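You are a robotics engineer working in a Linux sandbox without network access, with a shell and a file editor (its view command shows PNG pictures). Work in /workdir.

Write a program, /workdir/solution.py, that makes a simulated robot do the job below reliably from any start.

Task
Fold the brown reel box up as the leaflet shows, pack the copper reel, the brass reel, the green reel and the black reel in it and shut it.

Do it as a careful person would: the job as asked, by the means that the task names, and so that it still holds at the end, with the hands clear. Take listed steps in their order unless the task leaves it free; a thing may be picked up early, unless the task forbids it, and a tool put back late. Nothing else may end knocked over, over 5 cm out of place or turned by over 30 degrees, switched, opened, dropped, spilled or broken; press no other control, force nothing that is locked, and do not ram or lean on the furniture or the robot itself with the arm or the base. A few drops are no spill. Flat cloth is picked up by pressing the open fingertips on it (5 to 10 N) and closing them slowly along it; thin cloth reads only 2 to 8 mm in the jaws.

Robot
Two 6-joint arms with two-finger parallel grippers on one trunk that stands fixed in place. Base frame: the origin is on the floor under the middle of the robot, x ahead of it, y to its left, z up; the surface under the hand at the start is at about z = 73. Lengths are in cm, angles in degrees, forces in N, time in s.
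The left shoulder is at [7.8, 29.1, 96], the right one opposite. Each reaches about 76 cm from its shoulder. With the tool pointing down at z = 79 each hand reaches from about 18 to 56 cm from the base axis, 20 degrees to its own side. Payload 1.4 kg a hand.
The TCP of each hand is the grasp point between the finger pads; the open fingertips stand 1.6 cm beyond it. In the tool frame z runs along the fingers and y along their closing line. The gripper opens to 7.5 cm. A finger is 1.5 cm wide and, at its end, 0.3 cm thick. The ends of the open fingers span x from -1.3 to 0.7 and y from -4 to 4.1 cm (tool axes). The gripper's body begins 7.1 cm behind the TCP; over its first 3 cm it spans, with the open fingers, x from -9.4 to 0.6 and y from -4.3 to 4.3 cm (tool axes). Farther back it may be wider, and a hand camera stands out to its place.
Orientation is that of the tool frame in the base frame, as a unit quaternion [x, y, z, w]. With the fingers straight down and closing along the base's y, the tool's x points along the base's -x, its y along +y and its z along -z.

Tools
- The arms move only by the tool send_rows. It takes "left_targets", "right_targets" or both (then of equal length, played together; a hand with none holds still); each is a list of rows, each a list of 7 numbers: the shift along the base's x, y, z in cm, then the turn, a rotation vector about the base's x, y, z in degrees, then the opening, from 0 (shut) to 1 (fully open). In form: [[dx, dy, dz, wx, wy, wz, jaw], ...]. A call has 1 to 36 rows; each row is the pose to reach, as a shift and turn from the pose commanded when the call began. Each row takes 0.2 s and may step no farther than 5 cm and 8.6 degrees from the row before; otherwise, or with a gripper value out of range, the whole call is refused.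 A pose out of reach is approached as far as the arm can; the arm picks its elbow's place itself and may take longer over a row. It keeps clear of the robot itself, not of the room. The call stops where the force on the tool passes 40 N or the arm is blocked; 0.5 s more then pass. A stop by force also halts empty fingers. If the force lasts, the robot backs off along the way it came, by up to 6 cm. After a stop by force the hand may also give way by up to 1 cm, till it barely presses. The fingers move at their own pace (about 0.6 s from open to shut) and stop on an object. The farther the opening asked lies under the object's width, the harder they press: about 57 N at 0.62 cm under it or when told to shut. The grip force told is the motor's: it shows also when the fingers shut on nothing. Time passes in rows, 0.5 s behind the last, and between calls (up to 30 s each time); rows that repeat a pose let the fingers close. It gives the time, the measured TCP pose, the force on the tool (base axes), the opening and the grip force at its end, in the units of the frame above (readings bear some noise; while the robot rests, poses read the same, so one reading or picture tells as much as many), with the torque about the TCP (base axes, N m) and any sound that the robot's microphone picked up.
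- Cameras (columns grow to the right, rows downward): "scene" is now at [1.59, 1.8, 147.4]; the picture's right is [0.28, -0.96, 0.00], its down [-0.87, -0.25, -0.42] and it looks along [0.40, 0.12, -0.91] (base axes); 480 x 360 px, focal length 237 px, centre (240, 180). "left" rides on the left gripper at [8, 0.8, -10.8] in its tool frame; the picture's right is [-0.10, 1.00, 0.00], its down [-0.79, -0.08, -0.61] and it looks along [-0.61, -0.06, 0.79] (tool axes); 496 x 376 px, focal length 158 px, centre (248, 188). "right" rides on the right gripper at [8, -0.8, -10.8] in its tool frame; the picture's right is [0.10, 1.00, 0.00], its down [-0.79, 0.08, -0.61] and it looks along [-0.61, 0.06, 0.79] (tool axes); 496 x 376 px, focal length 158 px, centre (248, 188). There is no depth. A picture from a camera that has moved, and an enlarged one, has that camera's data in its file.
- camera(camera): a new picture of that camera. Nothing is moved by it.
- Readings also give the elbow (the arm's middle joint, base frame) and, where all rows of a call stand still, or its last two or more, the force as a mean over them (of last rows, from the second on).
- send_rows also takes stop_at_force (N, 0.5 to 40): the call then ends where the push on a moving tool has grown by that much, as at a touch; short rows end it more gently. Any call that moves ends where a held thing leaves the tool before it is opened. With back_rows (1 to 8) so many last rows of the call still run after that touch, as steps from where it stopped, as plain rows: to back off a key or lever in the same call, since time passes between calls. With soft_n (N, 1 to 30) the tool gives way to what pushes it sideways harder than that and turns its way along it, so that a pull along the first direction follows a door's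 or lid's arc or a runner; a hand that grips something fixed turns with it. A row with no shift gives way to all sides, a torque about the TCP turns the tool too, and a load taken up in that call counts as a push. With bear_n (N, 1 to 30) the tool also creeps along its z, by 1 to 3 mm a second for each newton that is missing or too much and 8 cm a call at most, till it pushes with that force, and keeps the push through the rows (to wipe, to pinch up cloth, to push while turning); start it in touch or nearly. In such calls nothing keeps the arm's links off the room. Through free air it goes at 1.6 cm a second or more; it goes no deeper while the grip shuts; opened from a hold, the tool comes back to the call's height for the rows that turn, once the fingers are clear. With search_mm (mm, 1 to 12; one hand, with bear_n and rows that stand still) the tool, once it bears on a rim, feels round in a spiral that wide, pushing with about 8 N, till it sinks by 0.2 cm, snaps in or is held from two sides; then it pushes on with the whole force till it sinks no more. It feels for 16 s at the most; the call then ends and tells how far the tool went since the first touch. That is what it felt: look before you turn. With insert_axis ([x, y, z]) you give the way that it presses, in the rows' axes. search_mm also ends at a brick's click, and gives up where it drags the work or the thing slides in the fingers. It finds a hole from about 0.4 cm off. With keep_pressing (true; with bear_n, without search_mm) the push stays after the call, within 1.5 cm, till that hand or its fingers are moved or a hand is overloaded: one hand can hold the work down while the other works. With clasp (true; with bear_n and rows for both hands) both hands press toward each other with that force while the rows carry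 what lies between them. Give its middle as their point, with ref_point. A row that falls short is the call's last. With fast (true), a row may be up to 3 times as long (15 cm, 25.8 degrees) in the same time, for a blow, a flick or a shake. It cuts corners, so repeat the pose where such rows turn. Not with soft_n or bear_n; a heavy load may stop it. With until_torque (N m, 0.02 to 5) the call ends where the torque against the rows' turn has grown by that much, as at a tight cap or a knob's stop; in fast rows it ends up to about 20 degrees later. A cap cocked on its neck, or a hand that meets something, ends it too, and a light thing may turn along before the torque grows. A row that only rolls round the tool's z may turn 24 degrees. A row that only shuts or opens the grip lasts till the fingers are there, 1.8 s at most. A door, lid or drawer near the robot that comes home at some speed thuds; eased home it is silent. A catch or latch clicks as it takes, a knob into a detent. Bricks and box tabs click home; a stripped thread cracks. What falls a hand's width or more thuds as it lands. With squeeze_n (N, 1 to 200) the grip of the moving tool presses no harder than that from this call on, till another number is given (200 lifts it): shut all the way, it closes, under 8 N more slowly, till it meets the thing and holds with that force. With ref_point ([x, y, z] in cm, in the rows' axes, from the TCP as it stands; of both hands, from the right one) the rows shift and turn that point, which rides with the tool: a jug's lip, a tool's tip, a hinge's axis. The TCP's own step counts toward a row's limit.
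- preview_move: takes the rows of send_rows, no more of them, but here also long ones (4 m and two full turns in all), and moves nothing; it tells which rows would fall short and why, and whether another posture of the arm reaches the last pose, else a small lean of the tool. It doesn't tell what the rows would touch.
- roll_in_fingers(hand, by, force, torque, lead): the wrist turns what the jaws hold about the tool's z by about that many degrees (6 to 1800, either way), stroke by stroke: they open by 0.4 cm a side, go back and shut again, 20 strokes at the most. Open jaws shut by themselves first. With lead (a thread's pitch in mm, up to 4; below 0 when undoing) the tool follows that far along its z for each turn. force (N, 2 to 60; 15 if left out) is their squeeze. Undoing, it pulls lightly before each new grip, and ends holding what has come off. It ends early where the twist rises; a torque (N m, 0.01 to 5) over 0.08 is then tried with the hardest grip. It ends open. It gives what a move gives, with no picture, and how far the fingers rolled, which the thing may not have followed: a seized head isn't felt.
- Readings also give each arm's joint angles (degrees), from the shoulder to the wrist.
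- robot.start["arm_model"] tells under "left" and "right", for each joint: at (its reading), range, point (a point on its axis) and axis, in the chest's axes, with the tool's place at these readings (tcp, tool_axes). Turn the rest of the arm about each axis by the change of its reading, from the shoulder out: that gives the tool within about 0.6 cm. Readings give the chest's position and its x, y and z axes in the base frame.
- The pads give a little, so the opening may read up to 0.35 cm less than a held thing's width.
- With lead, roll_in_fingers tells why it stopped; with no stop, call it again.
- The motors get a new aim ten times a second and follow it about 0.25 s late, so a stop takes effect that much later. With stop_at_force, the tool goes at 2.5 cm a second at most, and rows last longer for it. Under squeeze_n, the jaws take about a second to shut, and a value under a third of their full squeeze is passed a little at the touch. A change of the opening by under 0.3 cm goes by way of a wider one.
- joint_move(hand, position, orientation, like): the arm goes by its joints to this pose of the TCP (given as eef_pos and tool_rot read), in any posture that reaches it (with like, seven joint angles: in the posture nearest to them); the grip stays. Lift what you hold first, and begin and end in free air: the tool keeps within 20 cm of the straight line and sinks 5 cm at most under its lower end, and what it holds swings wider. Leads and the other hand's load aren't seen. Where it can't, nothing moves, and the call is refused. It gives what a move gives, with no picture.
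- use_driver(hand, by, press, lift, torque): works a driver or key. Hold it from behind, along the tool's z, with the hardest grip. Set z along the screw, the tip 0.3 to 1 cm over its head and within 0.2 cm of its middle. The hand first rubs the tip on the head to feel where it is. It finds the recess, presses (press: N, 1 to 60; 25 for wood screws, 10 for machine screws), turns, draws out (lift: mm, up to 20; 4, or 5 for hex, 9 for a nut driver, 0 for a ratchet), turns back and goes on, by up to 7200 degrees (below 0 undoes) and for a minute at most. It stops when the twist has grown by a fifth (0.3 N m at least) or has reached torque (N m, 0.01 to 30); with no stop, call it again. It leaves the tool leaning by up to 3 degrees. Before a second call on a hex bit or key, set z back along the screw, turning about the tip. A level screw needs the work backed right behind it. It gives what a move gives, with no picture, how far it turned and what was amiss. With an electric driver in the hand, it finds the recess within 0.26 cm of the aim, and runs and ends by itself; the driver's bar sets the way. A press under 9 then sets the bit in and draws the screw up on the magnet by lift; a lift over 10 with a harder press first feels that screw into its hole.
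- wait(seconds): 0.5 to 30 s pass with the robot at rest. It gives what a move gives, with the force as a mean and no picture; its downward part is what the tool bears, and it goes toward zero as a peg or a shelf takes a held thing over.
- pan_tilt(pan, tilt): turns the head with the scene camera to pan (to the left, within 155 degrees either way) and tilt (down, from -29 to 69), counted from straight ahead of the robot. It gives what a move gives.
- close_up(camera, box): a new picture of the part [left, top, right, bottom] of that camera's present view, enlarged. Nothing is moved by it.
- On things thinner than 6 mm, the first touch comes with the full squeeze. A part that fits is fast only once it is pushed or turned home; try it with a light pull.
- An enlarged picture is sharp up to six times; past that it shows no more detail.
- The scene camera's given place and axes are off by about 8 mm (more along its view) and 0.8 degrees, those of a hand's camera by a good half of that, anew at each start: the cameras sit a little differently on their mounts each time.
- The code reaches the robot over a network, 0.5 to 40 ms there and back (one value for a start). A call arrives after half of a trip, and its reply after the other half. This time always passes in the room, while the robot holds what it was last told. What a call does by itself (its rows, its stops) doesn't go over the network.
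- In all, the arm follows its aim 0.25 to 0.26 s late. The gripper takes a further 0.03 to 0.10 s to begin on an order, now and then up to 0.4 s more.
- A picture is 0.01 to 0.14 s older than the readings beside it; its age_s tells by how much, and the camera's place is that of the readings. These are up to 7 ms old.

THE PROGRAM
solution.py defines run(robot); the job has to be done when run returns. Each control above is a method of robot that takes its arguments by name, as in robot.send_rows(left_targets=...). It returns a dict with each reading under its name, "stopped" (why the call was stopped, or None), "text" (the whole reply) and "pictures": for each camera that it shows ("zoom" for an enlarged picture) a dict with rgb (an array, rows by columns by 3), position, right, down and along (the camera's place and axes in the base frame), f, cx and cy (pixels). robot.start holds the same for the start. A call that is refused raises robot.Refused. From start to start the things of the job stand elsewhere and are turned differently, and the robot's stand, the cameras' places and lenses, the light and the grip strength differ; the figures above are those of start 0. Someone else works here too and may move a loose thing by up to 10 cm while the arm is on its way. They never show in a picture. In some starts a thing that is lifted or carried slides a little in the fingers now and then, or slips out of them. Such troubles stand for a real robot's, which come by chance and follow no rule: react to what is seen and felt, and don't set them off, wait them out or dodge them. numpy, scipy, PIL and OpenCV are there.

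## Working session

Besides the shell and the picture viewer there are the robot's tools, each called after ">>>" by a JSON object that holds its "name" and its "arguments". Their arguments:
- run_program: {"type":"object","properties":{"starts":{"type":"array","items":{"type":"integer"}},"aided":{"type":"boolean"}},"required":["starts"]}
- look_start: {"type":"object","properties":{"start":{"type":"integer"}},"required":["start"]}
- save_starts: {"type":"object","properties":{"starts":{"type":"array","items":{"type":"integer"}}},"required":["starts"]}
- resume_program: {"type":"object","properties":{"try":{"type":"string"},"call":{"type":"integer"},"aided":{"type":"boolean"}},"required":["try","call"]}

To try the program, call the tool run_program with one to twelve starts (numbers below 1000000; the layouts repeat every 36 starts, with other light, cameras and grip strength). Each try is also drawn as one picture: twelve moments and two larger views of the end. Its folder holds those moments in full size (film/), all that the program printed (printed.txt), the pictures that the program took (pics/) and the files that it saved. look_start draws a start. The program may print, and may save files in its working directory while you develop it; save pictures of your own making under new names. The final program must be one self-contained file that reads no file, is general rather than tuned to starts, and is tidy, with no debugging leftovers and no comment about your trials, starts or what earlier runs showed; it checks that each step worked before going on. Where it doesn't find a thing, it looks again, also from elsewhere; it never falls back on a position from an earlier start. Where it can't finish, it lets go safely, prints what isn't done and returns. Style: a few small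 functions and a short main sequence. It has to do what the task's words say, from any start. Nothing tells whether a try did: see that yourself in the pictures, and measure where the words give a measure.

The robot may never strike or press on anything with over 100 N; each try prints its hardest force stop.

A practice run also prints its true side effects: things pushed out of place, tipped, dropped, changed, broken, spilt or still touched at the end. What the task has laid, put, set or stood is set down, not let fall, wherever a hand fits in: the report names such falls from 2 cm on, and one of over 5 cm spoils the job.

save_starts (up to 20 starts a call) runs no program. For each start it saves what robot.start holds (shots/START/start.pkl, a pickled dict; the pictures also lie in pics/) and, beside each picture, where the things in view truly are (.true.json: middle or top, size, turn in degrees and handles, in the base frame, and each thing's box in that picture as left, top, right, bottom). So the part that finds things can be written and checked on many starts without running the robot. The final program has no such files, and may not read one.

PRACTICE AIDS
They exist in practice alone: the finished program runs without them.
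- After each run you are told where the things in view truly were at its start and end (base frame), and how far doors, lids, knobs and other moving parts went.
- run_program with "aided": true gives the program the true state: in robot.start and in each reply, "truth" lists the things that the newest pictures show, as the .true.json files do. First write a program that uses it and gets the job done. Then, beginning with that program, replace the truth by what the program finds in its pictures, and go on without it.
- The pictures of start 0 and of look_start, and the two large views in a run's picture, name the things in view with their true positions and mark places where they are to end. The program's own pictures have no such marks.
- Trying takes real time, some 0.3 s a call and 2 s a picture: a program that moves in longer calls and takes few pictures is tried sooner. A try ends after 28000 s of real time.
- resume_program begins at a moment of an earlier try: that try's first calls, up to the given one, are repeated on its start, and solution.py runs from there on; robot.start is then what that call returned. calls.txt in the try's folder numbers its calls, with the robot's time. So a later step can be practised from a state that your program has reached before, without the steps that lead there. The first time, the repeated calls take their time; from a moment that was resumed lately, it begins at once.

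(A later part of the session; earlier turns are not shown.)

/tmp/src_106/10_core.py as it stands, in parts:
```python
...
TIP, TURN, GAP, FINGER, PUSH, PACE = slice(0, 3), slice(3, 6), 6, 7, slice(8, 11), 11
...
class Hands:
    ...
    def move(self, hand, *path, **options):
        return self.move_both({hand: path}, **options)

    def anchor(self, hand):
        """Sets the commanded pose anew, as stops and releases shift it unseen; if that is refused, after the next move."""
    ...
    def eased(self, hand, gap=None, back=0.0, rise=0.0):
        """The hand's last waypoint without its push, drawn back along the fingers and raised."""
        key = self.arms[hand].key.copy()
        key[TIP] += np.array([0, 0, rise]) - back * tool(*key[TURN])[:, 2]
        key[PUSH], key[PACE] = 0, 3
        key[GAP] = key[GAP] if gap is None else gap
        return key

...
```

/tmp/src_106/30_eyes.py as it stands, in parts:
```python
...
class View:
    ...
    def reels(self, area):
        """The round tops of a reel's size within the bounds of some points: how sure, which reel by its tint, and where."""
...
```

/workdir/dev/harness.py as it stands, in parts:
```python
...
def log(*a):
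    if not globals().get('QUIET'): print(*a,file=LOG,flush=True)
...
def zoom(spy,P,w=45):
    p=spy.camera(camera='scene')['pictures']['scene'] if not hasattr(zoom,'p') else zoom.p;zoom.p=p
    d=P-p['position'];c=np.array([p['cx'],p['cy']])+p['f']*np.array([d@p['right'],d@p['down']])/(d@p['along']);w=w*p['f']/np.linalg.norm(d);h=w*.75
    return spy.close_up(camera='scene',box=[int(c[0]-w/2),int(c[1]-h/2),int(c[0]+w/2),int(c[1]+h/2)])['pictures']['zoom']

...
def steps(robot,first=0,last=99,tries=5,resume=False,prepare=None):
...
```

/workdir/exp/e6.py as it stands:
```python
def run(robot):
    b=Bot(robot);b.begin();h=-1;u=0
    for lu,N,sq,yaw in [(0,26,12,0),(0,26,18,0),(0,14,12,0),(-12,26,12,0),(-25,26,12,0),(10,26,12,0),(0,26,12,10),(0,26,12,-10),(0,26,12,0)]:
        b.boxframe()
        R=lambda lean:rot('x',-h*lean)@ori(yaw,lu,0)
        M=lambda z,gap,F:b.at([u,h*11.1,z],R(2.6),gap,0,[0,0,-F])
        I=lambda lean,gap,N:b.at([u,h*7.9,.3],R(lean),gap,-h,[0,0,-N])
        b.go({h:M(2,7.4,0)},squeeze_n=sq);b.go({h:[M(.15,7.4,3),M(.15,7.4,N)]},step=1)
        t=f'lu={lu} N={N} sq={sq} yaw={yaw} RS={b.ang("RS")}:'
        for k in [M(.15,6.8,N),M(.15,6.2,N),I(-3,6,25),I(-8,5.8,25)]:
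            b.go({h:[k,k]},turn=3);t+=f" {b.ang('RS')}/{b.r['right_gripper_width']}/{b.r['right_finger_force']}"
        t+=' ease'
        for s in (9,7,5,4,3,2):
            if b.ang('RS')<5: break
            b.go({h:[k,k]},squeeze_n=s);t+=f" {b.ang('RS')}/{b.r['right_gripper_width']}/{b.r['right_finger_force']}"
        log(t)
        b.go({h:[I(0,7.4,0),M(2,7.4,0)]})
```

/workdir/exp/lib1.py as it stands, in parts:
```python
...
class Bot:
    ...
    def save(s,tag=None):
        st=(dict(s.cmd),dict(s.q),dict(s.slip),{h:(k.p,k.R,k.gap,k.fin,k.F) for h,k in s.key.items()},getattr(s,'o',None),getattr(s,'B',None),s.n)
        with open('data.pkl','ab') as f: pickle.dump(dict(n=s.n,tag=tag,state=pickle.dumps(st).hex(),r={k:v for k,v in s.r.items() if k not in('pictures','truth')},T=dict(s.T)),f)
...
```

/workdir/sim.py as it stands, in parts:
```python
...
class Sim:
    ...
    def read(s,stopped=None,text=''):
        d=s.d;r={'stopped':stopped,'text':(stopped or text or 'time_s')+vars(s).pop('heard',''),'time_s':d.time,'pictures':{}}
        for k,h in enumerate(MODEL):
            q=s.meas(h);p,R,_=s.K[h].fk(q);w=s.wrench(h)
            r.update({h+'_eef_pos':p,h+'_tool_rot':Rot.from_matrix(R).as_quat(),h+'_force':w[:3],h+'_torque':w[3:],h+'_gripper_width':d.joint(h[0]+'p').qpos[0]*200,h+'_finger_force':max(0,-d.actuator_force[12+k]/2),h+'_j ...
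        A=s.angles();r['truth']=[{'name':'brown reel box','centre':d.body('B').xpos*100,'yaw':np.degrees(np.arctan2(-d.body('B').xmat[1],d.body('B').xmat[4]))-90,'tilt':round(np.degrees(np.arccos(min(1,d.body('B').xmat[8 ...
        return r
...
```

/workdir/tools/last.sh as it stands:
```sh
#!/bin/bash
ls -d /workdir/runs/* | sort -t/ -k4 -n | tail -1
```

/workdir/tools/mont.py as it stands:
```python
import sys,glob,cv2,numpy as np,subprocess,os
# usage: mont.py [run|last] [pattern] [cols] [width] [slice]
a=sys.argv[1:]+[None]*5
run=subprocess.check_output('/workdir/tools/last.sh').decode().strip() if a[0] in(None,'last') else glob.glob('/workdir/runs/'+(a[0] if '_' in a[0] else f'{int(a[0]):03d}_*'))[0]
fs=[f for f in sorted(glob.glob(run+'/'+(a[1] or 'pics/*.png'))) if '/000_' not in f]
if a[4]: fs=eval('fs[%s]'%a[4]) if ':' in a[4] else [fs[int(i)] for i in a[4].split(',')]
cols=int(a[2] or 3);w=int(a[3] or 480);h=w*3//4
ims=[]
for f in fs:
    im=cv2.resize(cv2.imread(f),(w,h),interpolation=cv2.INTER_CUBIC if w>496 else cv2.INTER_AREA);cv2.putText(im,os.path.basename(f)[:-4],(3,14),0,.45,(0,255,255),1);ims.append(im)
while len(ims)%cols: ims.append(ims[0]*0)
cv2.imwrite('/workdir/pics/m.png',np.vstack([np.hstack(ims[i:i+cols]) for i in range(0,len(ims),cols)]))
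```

View /workdir/pics/m.png

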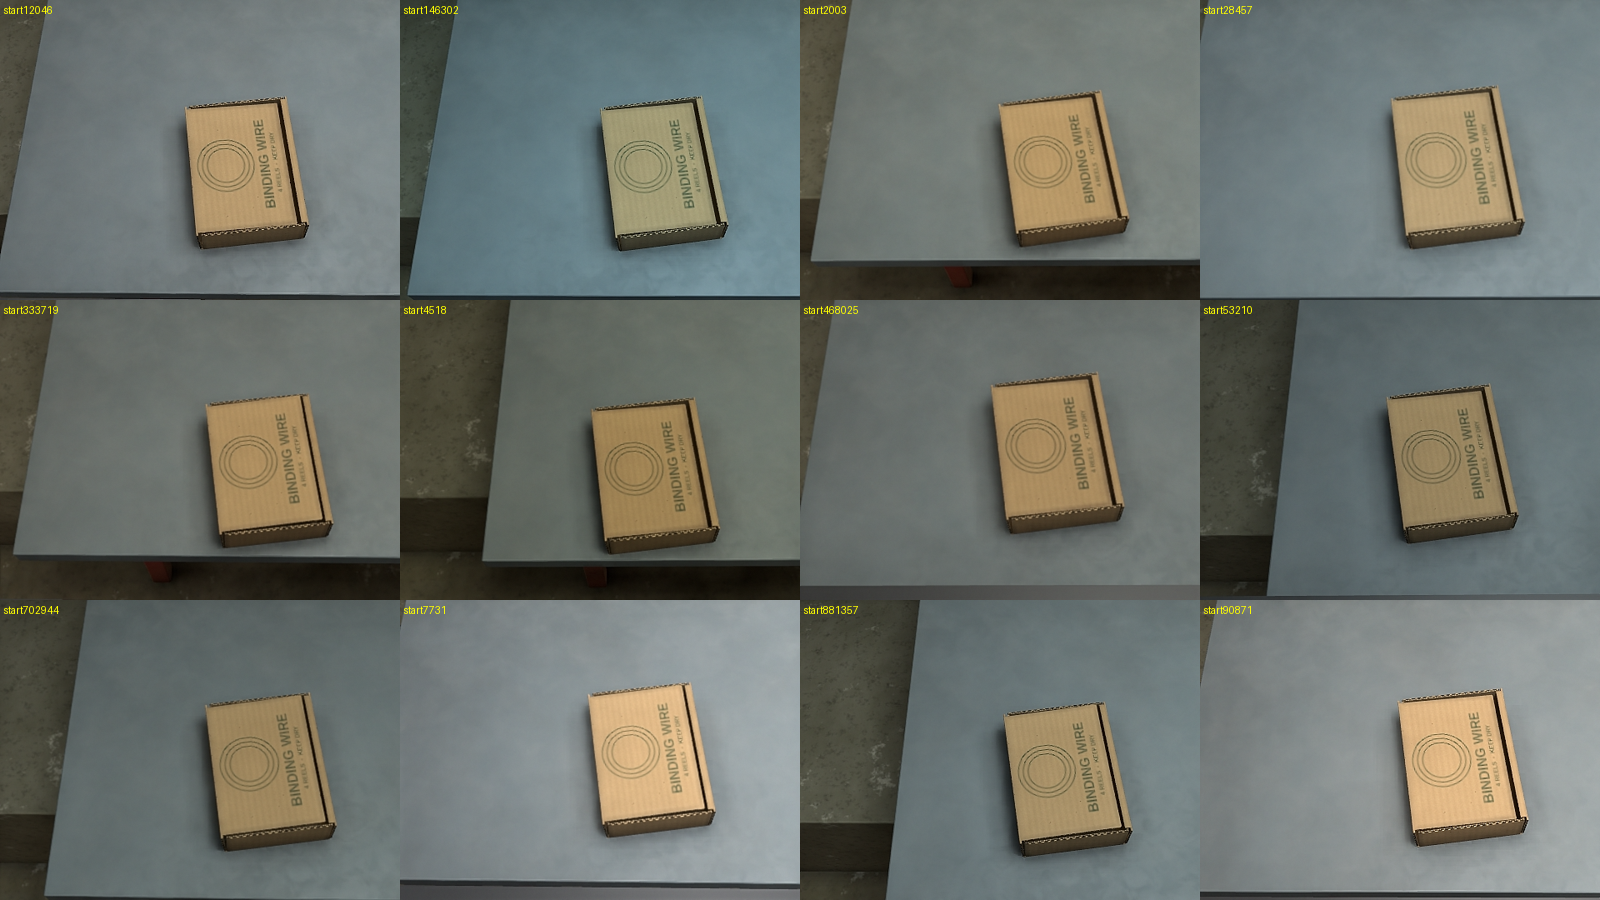

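View /workdir/runs/107_start146302/film.png

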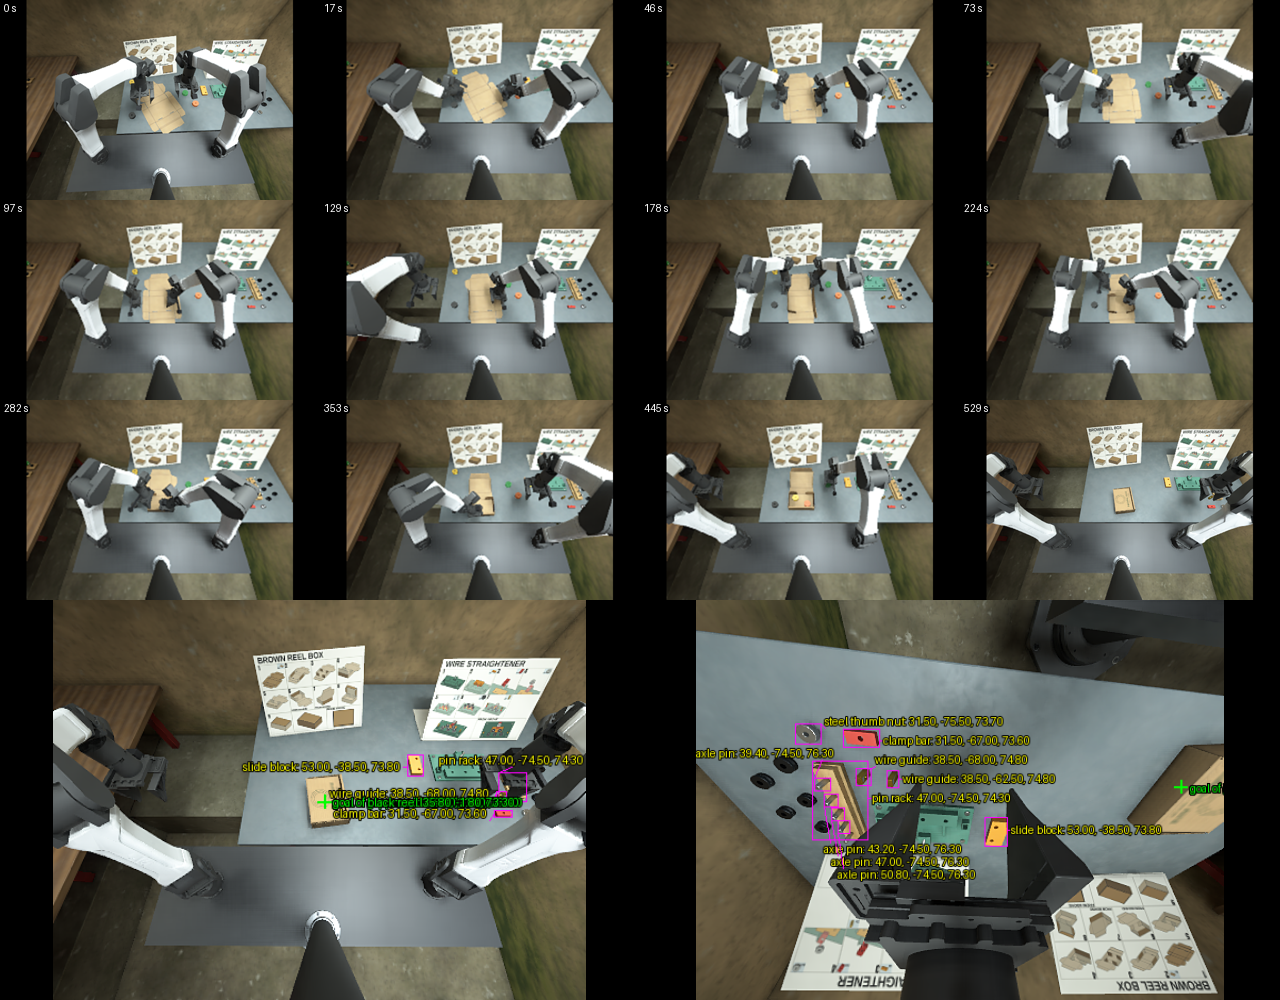

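```bash
cd /workdir && ls runs/107_start2003/pics | grep png | tail -12; ls dev | tail -30; cat tools/mk2.py
cat > tools/packed.py <<'E'
import sys,glob
from PIL import Image,ImageDraw
D=sorted(glob.glob('/workdir/runs/%03d_*'%int(sys.argv[1])));W,H,C=400,300,4
M=Image.new('RGB',(W*C,H*-(-len(D)//C)))
for i,d in enumerate(D):
    im=Image.open(sorted(glob.glob(d+'/pics/*zoom.png'))[-int(sys.argv[2])]).convert('RGB').resize((W,H));ImageDraw.Draw(im).text((4,4),d[18:],fill='yellow');M.paste(im,(i%C*W,i//C*H))
M.save('/workdir/pics/packed.png')
E
python3 tools/packed.py 107 3
```

```text
250_zoom.png
251_zoom.png
253_zoom.png
254_zoom.png
257_left.png
265_zoom.png
266_zoom.png
268_zoom.png
269_zoom.png
275_zoom.png
287_zoom.png
288_zoom.png
all.py
e1.py
e2.py
e3.py
e4.py
e5.py
e6.py
harness.py
lid.py
# usage: mk2.py eN [run stage]  -> solution.py = src/* + harness + dev/eN.py (state of that stage embedded)
import sys,glob,pickle
def source(): return ''.join(open(f).read() for f in sorted(glob.glob('/workdir/src/*.py')))
def load(run):
    f=open(glob.glob(f'/workdir/runs/{run if "_" in run else "%03d_*"%int(run)}')[0]+'/data.pkl','rb');D=[]
    while True:
        try: D.append(pickle.load(f))
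        except EOFError: return D
if __name__=='__main__':
    st=''
    if len(sys.argv)>2: d=[d for d in load(sys.argv[2]) if d['name']==sys.argv[3]][-1];st=d['state'];print('resume at call',d['n'])
    open('/workdir/solution.py','w').write(source()+(open('/workdir/dev/harness.py').read()+open('/workdir/dev/lid.py').read()+f'STATE={st!r}\n'+open(f'/workdir/dev/{sys.argv[1]}.py').read() if len(sys.argv)>1 else ''))
```

View /workdir/pics/packed.png

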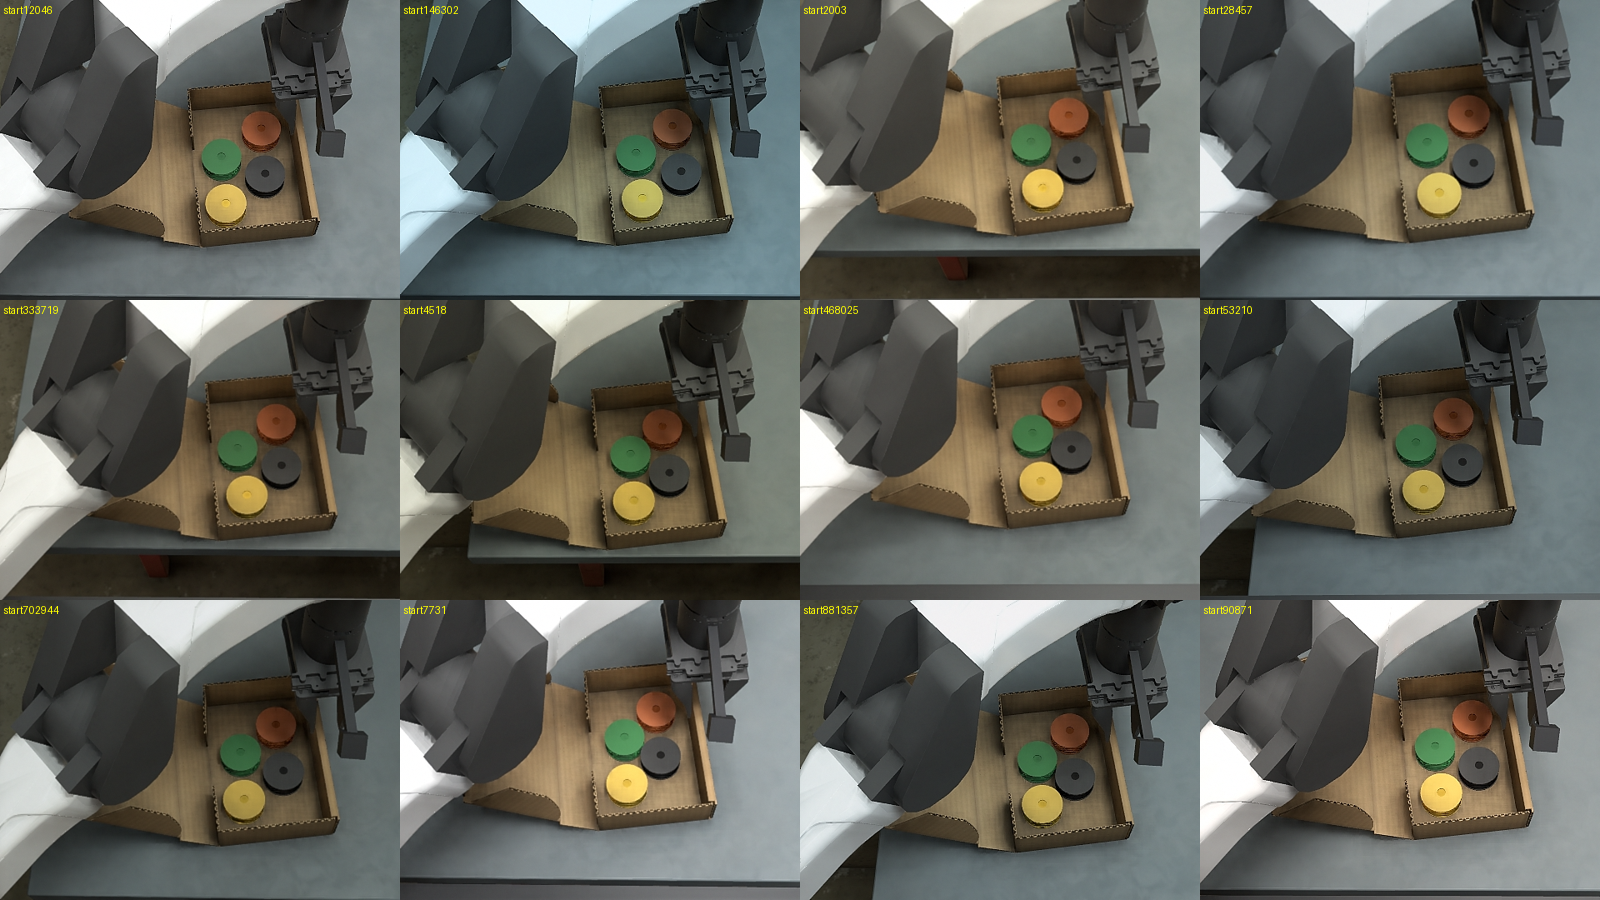

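```bash
cd /workdir && sed -n 30,62p runs/107_start146302/calls.txt | cut -c1-200; cat dev/harness.py; cat dev/all.py; cat dev/e6.py; cat dev/lid.py | head -20
```

```text
30 41.1 s send_rows
31 41.2 s close_up
32 45.4 s send_rows
33 46.2 s send_rows
34 46.9 s send_rows
35 48.4 s send_rows
36 51.0 s send_rows
37 51.0 s close_up
38 55.2 s send_rows
39 56.0 s send_rows
40 56.7 s send_rows
41 58.1 s send_rows
42 60.6 s send_rows
43 60.7 s close_up
44 64.9 s send_rows
45 65.6 s send_rows
46 66.3 s send_rows
47 67.7 s send_rows
48 70.5 s send_rows
49 70.5 s close_up
50 73.4 s send_rows
51 75.6 s send_rows
52 78.9 s send_rows
53 80.1 s send_rows
54 81.4 s send_rows
55 82.1 s joint_move
56 82.2 s close_up
57 84.0 s send_rows
58 86.4 s send_rows
59 89.6 s send_rows
60 91.2 s send_rows
61 92.5 s send_rows
62 93.3 s joint_move

# ======== development harness (not part of the final program)
import sys,pickle,re,os
np.set_printoptions(precision=2,suppress=True,linewidth=200)
SH={'right side':'RS','left side':'LS','right front ear':'RF','left front ear':'LF','right back ear':'RB','left back ear':'LB','front wall':'FW','wall top':'WT','inner wall':'IW','back wall':'BW','lid':'LID','lid flap':'FL','right lid wing':'RW','left lid wing':'LW'}
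LOG=None if 'LOCAL' in globals() else open('log.txt','w')
def log(*a):
    if not globals().get('QUIET'): print(*a,file=LOG,flush=True)
class Spy:
    def __init__(s,robot):
        s.robot=robot;s.start=robot.start;s.Refused=robot.Refused;s.T={};s.seen={};s.n=0;s.split=0;s.strict=0;s.hands=None;s.last=None;s.take(s.start)
    def take(s,r):
        for t in r.get('truth',[]): s.T[t['name']]=t
    def ang(s,k): return s.T['brown reel box '+{v:n for n,v in SH.items()}[k]]['now']
    def box(s):
        if not s.T: return Frame([0,0,TABLE])
        b=s.T['brown reel box'];return Frame([*b['centre'][:2],TABLE],turn(z=b['yaw']+90))
    def __getattr__(s,name):
        def call(**kw):
            f=sys._getframe(1)
            while f.f_code.co_name in('move','move_both','wait','let_go','<dictcomp>','<listcomp>'): f=f.f_back
            tag=f.f_code.co_name;T=[k for k in kw if k.endswith('_targets')]
            if not(s.split and name=='send_rows'): return s.one(name,kw,tag,True)
            n=len(kw[T[0]])
            for a in range(0,n,s.split):
                part={k:[[*np.subtract(r[:3],b[:3]).tolist(),*rotvec(turn(*r[3:6])@turn(*b[3:6]).T).tolist(),r[6]] for b in[kw[k][a-1] if a else [0]*6] for r in kw[k][a:a+s.split]] for k in T}
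                r=s.one(name,{**kw,**part},f'{tag}.{a+s.split}',a+s.split>=n)
                if r['stopped']: break
            return r
        return call
    def one(s,name,kw,tag,end):
        try: r=getattr(s.robot,name)(**kw)
        except s.Refused as e: log('   REFUSED',name,tag,e);raise
        s.n+=1;s.take(r)
        if name not in('send_rows','wait'): return r
        t=f"#{s.n} {tag}{'(w)'*(name=='wait')} t={r['time_s']:.0f}"
        if 'brown reel box' in s.T:
            b=s.T['brown reel box'];now=np.r_[b['centre'],b['yaw']+90,b['tilt']]-[0,0,73.1,0,0]
            if s.last is None or (abs(now-s.last)>[.25,.25,.25,1.5,1.5]).any(): s.last=now;t+=' box(%.1f,%.1f,%.1f;%.0f/%.0f)'%tuple(now)
        for k,v in SH.items():
            a=s.T.get('brown reel box '+k,{}).get('now',0)
            if abs(a-s.seen.get(v,0))>1.4: s.seen[v]=a;t+=f' {v}={a:.0f}'
        for h,n in HANDS.items():
            if n+'_targets' in kw and s.hands:
                A=s.hands.arms[h];w=r[n+'_gripper_width'];e=A.true_pose(A.joints(r)).point([-.15,A.key[FINGER]*w/2,1.6])-A.key[TIP]
                t+=f" |{n[0]}"+(' e%.1f,%.1f,%.1f'%tuple(e) if end and abs(e).max()>.35 else '')+f" F{np.linalg.norm(r[n+'_force']):.0f} w{w:.2f}"+(f"/{r[n+'_finger_force']:.0f}" if 1<r[n+'_finger_force'] and w>.1 else '')
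        t+=''.join(' >>'+l.replace('approached as far as the arm can','').replace('(the readings are from after the stop); the commanded pose is now the measured one','')[:150] for l in r['text'].split('\n') if not l.startswith(('left_','right_','chest','head','time_s','stops so far','left joints allow','right joints allow')))
        if BAD: t+=' !!'+max(BAD)[1];BAD.clear()
        log(t.replace('-0.0','0').replace('0.','.').replace('-.','-.') if 0 else t,s.robot.note(f'{s.n} {tag}') if 'LOCAL' in globals() else '')
        if s.strict and r['stopped']: raise Missed('stop')
        return r
    def stage(s,name,*state):
        h=s.hands;h.robot=None;rd=h.reading;h.reading=None
        dump=lambda o:('@',type(o).__name__,dump(vars(o))) if type(o).__name__ in CLASSES else {k:dump(v) for k,v in o.items()} if isinstance(o,dict) else [dump(v) for v in o] if isinstance(o,list) else o
        if 'LOCAL' not in globals():
            with open('data.pkl','ab') as f: pickle.dump(dict(name=name,n=s.n,state=pickle.dumps((s.n,dump([h,*state]))).hex()),f)
        h.robot=s;h.reading=rd;log(f'== {name} (call {s.n})',' '.join(f'{k}={s.ang(k):.0f}' for k in s.seen))
    def load(s):
        def undo(o):
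            if isinstance(o,tuple) and len(o)==3 and isinstance(o[0],str) and o[0]=='@': x=object.__new__(globals()[o[1]]);vars(x).update(undo(o[2]));return x
            return {k:undo(v) for k,v in o.items()} if isinstance(o,dict) else [undo(v) for v in o] if isinstance(o,list) else o
        s.n,st=pickle.loads(bytes.fromhex(STATE));st=undo(st);s.hands=st[0];s.hands.robot=s;s.hands.reading=s.start;return st
CLASSES=('Hands','Arm','Frame','Eyes','Box')
BAD=[];_aim=Arm.aim
def aim(s,key):
    r=_aim(s,key);p=s.forward(s.q)[0];d=np.linalg.norm(p.point([-.15,key[FINGER]*key[GAP]/2,1.6])+s.shift-key[TIP])
    a=np.linalg.norm(rotvec(p.axes@tool(*key[TURN]).T))
    if d>.3 or a>2: BAD.append((a,f'ik {s.name[0]} {np.degrees(s.q).round().astype(int).tolist()} {a:.0f}/{d:.1f}'))
    return r
Arm.aim=aim
OFFS0={-1:np.radians([.11,.07,-.79,.38,2.38,2.38]),1:np.radians([-.88,-.05,-.86,1.11,-.38,-1.])}
def zoom(spy,P,w=45):
    p=spy.camera(camera='scene')['pictures']['scene'] if not hasattr(zoom,'p') else zoom.p;zoom.p=p
    d=P-p['position'];c=np.array([p['cx'],p['cy']])+p['f']*np.array([d@p['right'],d@p['down']])/(d@p['along']);w=w*p['f']/np.linalg.norm(d);h=w*.75
    return spy.close_up(camera='scene',box=[int(c[0]-w/2),int(c[1]-h/2),int(c[0]+w/2),int(c[1]+h/2)])['pictures']['zoom']

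PN={'front':'FW','back':'BW','lid':'LID','flap':'FL',**{(n,h):c+k for n,k in(('side','S'),('wing','W')) for h,c in((1,'L'),(-1,'R'))}}
_locate,_match,_survey=Eyes.locate,Eyes.match,Eyes.survey;SHARES=[]
def match(s,view,*a): r=_match(s,view,*a);SHARES.append(r[0]);match.view=view;return r
def locate(s,*G):
    SHARES.clear();before=dict(box=(s.box.origin,s.box.axes),folds=dict(s.folds),G=G);tag=sys._getframe(1).f_code.co_name
    try: return _locate(s,*G)
    finally:
        spy=s.robot;b=spy.box();A=lambda k:spy.T.get('brown reel box '+{v:n for n,v in SH.items()}[k],{}).get('now',np.nan)
        log(f'   see {tag}',np.array(SHARES),('err' if spy.T else 'at')+' %.1f,%.1f,%.1f'%(*(s.box.origin-b.origin)[:2],heading(s.box)-heading(b)),*[f'{k}={s.folds[n]:.0f}/{A(k):.0f}' for n,k in PN.items() if s.folds[n]!=before['folds'][n]],*[f"tip={s.folds['floor']:.0f}"]*bool(s.folds['floor']))
        if 'LOCAL' not in globals():
            v=match.view
            with open('looks.pkl','ab') as f: pickle.dump(dict(before,tag=tag,n=spy.n,T=dict(spy.T),view={**vars(v),'rgb':v.rgb.round().astype('u1'),'camera':(v.camera.origin,v.camera.axes)}),f)
def survey(s):
    _survey(s);T=s.robot.T;log('   reels',*[n[:2]+('(%.1f,%.1f,%.1f)'%tuple(np.subtract(T[n+' reel']['centre'],[0,0,74])) if n+' reel' in T else '')+(':%.1f'%np.linalg.norm(s.reels[n]-T[n+' reel']['centre'][:2]) if n in s.reels and n+' reel' in T else '(%.1f,%.1f,)'%tuple(s.reels[n]) if n in s.reels else ':?') for n in TINTS])
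Eyes.locate,Eyes.match,Eyes.survey=locate,match,survey
_reels=View.reels
def reels(s,area):
    R=list(_reels(s,area))
    if s.camera.origin[2]<120: log('   hand sees',*['%s %.1f off %.1f'%(n,m,np.linalg.norm(p-area.mean(0)[:2])) for m,n,p in R] or ['NOTHING'])
    return R
View.reels=reels
def steps(robot,first=0,last=99,tries=5,resume=False,prepare=None):
    spy=Spy(robot)
    if resume: H,E=spy.load();E.hands,E.robot=H,spy;p=spy.camera(camera='scene')['pictures']['scene'];E.whole=View(p,given_camera(p))
    else: H=spy.hands=Hands(spy);E=Eyes(H)
    if prepare: prepare(spy,H,E)
    steps.spy=spy;steps.misses=[]
    for i,(what,step) in list(enumerate(STEPS))[first:last]:
        for t in range(tries):
            try: step(H,E);break
            except Missed as e: log('!!! MISSED',what,e);steps.misses.append(f'{i}:{str(e)[:28]}');lower_reels(H);H.retreat()
        else: return False
        keep=E.hands,E.robot,E.whole,E.table;E.hands=E.robot=E.whole=E.table=None;spy.stage(str(i+1),E);E.hands,E.robot,E.whole,E.table=keep
    return True
def run(robot): print(steps(robot,tries=3),steps.misses)
def run(robot):
    global grip_panel
    g=grip_panel
    def grip_panel(hands,hand,at,fold):
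        for variant in range(8):
            if variant%2==0:
                with suppress(Missed): g(hands,hand,at,fold)
            else:
                roll=48;under = at(1, fold - 4, 5.5, roll, 2.2, pace=2)
                hands.move(hand, at(1, max(fold, 30), 6, roll + 4, 7, pace=4.5), under, *[at(1, fold + 6, 2.5, roll, 2.5)] * 2,*[at(1, roll, 0, pace=1.5)] * 2)
            for i in range(4):
                if hands.width(hand)>.3: hands.wait(.5)
            hands.move(hand,at(1,-10,0,20),at(1,-15,0,10),at(1,10,0,20));hands.let_go(hand,5,6)
        raise Missed('x')
    Hands.retreat=lambda s:None
    steps(robot,7,8,tries=1,resume=True)
```

```bash
cd /workdir && python3 - <<'E'
import glob,re
for d in sorted(glob.glob('runs/107_*'))+sorted(glob.glob('runs/106_*'))[:4]:
    s=''.join({'send_rows':'s','joint_move':'j','close_up':'c','wait':'w','camera':'k','pan_tilt':'p'}.get(l.split()[3],'?') for l in open(d+'/calls.txt') if l[0].isdigit())
    head=s[:[m.start() for m in re.finditer('w',s)][1]]
    import os
    chk=open(d+'/log.txt').read().count('start_side')/5 if os.path.exists(d+'/log.txt') else ''
    print(d[5:],'pinches',len(re.findall('sssssjc|ssssjjsjc',head)),'stops',s.count('jj'),'waits',s.count('w'),chk)
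E
cat > dev/e7.py <<'E'
def run(robot):
    global find_reel,pick_reel
    F,P,done=find_reel,pick_reel,set()
    def find_reel(hands,eyes,name):
        hand=F(hands,eyes,name)
        if name in('brass','green') and name not in done:
            done.add(name);eyes.reels[name]=eyes.reels[name]+([-3,6] if name=='brass' else [-2.2,0]);log('FAKE place',name)
        return hand
    def pick_reel(hands,eyes,hand,name,grip):
        P(hands,eyes,hand,name,grip)
        if name in('copper','black') and name not in done:
            done.add(name);log('FAKE drop',name)
            k=hands.eased(hand);k[1]+=2*hand;o=k.copy();o[GAP]=6.5
            hands.move(hand,k,o,o,o,k,k,k);hands.anchor(hand)
    print(steps(robot,11,99,resume=True),steps.misses)
E
python3 tools/mk2.py e7 106_start1000 11
```

```text
107_start12046 pinches 4 stops 0 waits 13 
107_start146302 pinches 4 stops 0 waits 13 
107_start2003 pinches 3 stops 0 waits 12 
107_start28457 pinches 3 stops 0 waits 12 
107_start333719 pinches 3 stops 0 waits 12 
107_start4518 pinches 2 stops 0 waits 13 
107_start468025 pinches 3 stops 0 waits 12 
107_start53210 pinches 4 stops 0 waits 12 
107_start702944 pinches 3 stops 0 waits 12 
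107_start7731 pinches 3 stops 0 waits 12 
107_start881357 pinches 3 stops 0 waits 12 
107_start90871 pinches 2 stops 0 waits 13 
106_start1000 pinches 2 stops 0 waits 13 2.0
106_start1001 pinches 4 stops 0 waits 12 4.0
106_start1002 pinches 4 stops 1 waits 13 4.0
106_start1010 pinches 4 stops 0 waits 12 4.0
resume at call 193
```

>>> {"name": "resume_program", "arguments": {"try": "106_start1000", "call": 193}}

```text
start 1000: the program ran to its end; ended at 592 s after 125 calls; force stops 0; side effects: none; picture: runs/108_start1000/film.png
truly, at the start (base frame, cm): brown reel box middle [32.2, -4.1, 73.1], turned -56.0 degrees; copper reel middle [26.0, -33.2, 74.0], turned 6.0 degrees; brown reel box inside top [32.4, -4.0, 73.3], turned -56.0 degrees; brass reel middle [35.1, 22.9, 74.0], turned -139.0 degrees; green reel middle [49.5, -21.1, 74.0], turned -134.0 degrees; black reel middle [56.4, 17.3, 74.0], turned 165.0 degrees; brown reel box right front ear middle [31.2, -19.0, 73.1], turned to -0.0 degrees (shut 90.0, open 0.0); brown reel box right side middle [38.9, -13.8, 73.1], turned to 0.0 degrees (shut 90.0, open 0.0); brown reel box front wall middle [24.6, -9.3, 73.1], turned to -0.0 degrees (shut 90.0, open 0.0); brown reel box wall top middle [22.2, -11.0, 73.1], turned to -0.0 degrees (shut 90.0, open 0.0); brown reel box left back ear middle [33.2, 10.7, 73.1], turned to 0.0 degrees (shut 90.0, open 0.0); brown reel box right back ear middle [46.4, -8.6, 73.1], turned to 0.0 degrees (shut 90.0, open 0.0); brown reel box inner wall middle [19.9, -12.6, 73.1], turned to -0.0 degrees (shut 90.0, open 0.0); brown reel box left side middle [25.6, 5.5, 73.1], turned to 0.0 degrees (shut 90.0, open 0.0); brown reel box left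 lid wing middle [41.3, 14.9, 73.1], turned to 0.0 degrees (shut 90.0, open 0.0); brown reel box back wall middle [39.9, 1.1, 73.1], turned to -0.0 degrees (shut 90.0, open 0.0)
truly, at the end (base frame, cm): brown reel box middle [35.8, -1.6, 73.1], turned 7.0 degrees; black reel middle [34.7, -3.6, 74.3], turned -97.0 degrees; wire guide middle [33.5, -62.5, 74.8], turned -90.0 degrees; clamp bar middle [26.5, -67.0, 73.6], turned 0.0 degrees; wire guide middle [33.5, -68.0, 74.8], turned -90.0 degrees; slide block middle [48.0, -38.5, 73.8], turned 0.0 degrees; axle pin middle [34.4, -74.5, 76.3], turned -90.0 degrees; axle pin middle [38.2, -74.5, 76.3], turned -90.0 degrees; steel thumb nut middle [26.5, -75.5, 73.7], turned -90.0 degrees; axle pin middle [42.0, -74.5, 76.3], turned -90.0 degrees; pin rack middle [42.0, -74.5, 74.3], turned -90.0 degrees; axle pin middle [45.8, -74.5, 76.3], turned -90.0 degrees; axle pin middle [49.6, -74.5, 76.3], turned -90.0 degrees; grooved roller middle [33.0, -82.5, 73.7], turned -90.0 degrees; grooved roller middle [41.6, -82.5, 73.7], turned -90.0 degrees; grooved roller middle [50.2, -82.5, 73.7], turned -90.0 degrees
truly, parts that move: brown reel box right front ear turns from 90 (shut) to 0 (open) degrees: -0 at the start, -28.6 to 142 on the way, 89.6 at the end; brown reel box right side turns from 90 (shut) to 0 (open) degrees: 0 at the start, 0 to 147.1 on the way, 89.7 at the end; brown reel box front wall turns from 90 (shut) to 0 (open) degrees: -0 at the start, -0 to 90.4 on the way, 89.4 at the end; brown reel box wall top turns from 90 (shut) to 0 (open) degrees: -0 at the start, -0 to 91.4 on the way, 86.2 at the end; brown reel box left back ear turns from 90 (shut) to 0 (open) degrees: 0 at the start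, -16.2 to 153.1 on the way, 89.5 at the end; brown reel box right back ear turns from 90 (shut) to 0 (open) degrees: 0 at the start, -28.5 to 152.6 on the way, 89.5 at the end; brown reel box inner wall turns from 90 (shut) to 0 (open) degrees: -0 at the start, -0 to 110.5 on the way, 93 at the end; brown reel box left side turns from 90 (shut) to 0 (open) degrees: 0 at the start, 0 to 142.1 on the way, 90 at the end
True ['11:the reel has slipped', '12:the reel has been moved', '13:the reel has been moved', '14:the reel has slipped']
```

```bash
cd /workdir && grep -E "FAKE|MISSED|reels|hand sees|>>" runs/108_start1000/log.txt | cut -c1-170 | head -50; python3 tools/mont.py 108_start1000 'pics/*zoom.png' 4 400 -4: ; cp /tmp/solution_107.py solution.py
```

```text
   reels co(26.0,-33.2,) br(35.2,22.8,) gr(43.0,-24.2,) bl(51.0,22.2,)
   hand sees copper 2.2 off 0.2
FAKE drop copper
!!! MISSED pack the copper reel the reel has slipped
   reels co(25.6,-34.6,) br(35.2,22.8,) gr(43.0,-24.2,) bl(51.0,22.2,)
   hand sees copper 3.1 off 0.2
   reels co(33.6,-5.4,) br(35.2,22.8,) gr(43.0,-24.2,) bl(51.0,22.2,)
   reels co(33.6,-5.4,) br(35.2,22.8,) gr(43.0,-24.2,) bl(51.0,22.2,)
FAKE place brass
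   hand sees brass 3.9 off 6.2
!!! MISSED pack the brass reel the reel has been moved
   reels co(33.6,-5.4,) br(35.2,22.8,) gr(43.0,-24.2,) bl(51.0,22.2,)
   hand sees brass 2.4 off 0.3
   reels co(33.6,-5.4,) br(39.0,3.4,) gr(43.0,-24.2,) bl(51.0,22.2,)
   reels co(33.6,-5.4,) br(39.0,3.4,) gr(43.0,-24.2,) bl(51.0,22.2,)
FAKE place green
   hand sees green 1.3 off 2.0
!!! MISSED pack the green reel the reel has been moved
   reels co(33.6,-5.4,) br(39.0,3.4,) gr(43.0,-24.2,) bl(51.0,22.2,)
   hand sees green 1.2 off 0.3
   reels co(33.6,-5.6,) br(38.8,3.6,) gr(38.8,-2.4,) bl(51.0,22.2,)
   reels co(33.6,-5.6,) br(38.8,3.6,) gr(38.8,-2.4,) bl(51.0,22.2,)
   hand sees black 1.3 off 0.4
FAKE drop black
!!! MISSED pack the black reel the reel has slipped
   reels co(33.6,-5.6,) br(39.0,3.6,) gr(38.8,-2.4,) bl(50.8,23.2,)
   hand sees black 1.5 off 0.3
   reels co(33.8,-6.0,) br(38.8,3.6,) gr(38.8,-2.4,) bl(34.2,0.4,)
   reels co(33.8,-6.0,) br(38.8,3.4,) gr(38.8,-2.4,) bl(34.2,0.4,)
   reels co:? br:? gr:? bl:?
```

View /workdir/pics/m.png

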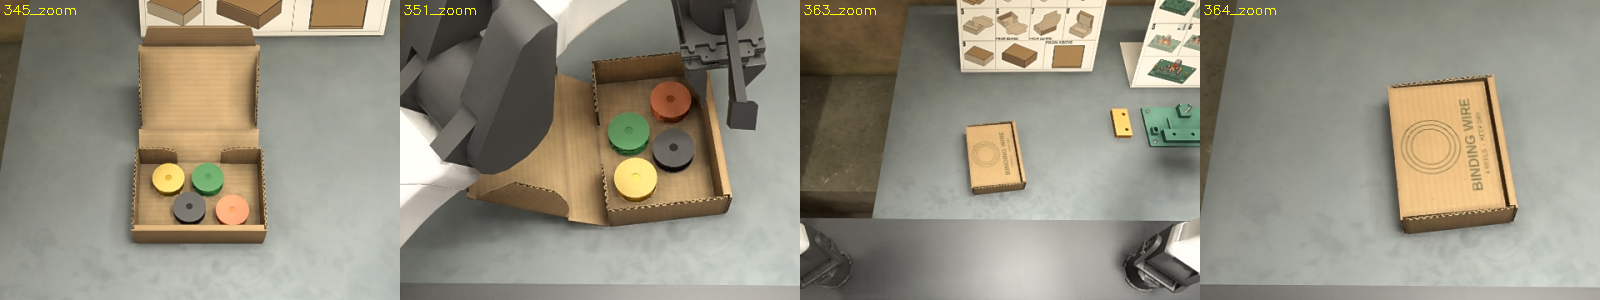

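```bash
cd /workdir && python3 tools/mk2.py && cmp solution.py /tmp/solution_107.py && cmp solution.py runs/107_start2003/solution.py && echo same; python3 -c "
a=[2003,4518,7731,12046,28457,53210,90871,146302,333719,468025,702944,881357]
print(sorted(x%36 for x in a))
import random;random.seed(5)
left=[k for k in range(36) if k not in {x%36 for x in a}];random.shuffle(left)
n=[36*random.randrange(60,27000)+k for k in left];print(n[:12],n[12:])"
```

```text
same
[2, 5, 7, 8, 17, 18, 22, 23, 25, 27, 34, 35]
[216968, 905455, 461569, 190435, 900964, 942494, 87018, 165868, 731098, 730516, 526929, 151605] [158169, 4251, 8450, 249229, 914735, 256340, 197784, 198564, 343434, 372147, 236784, 638273]
```

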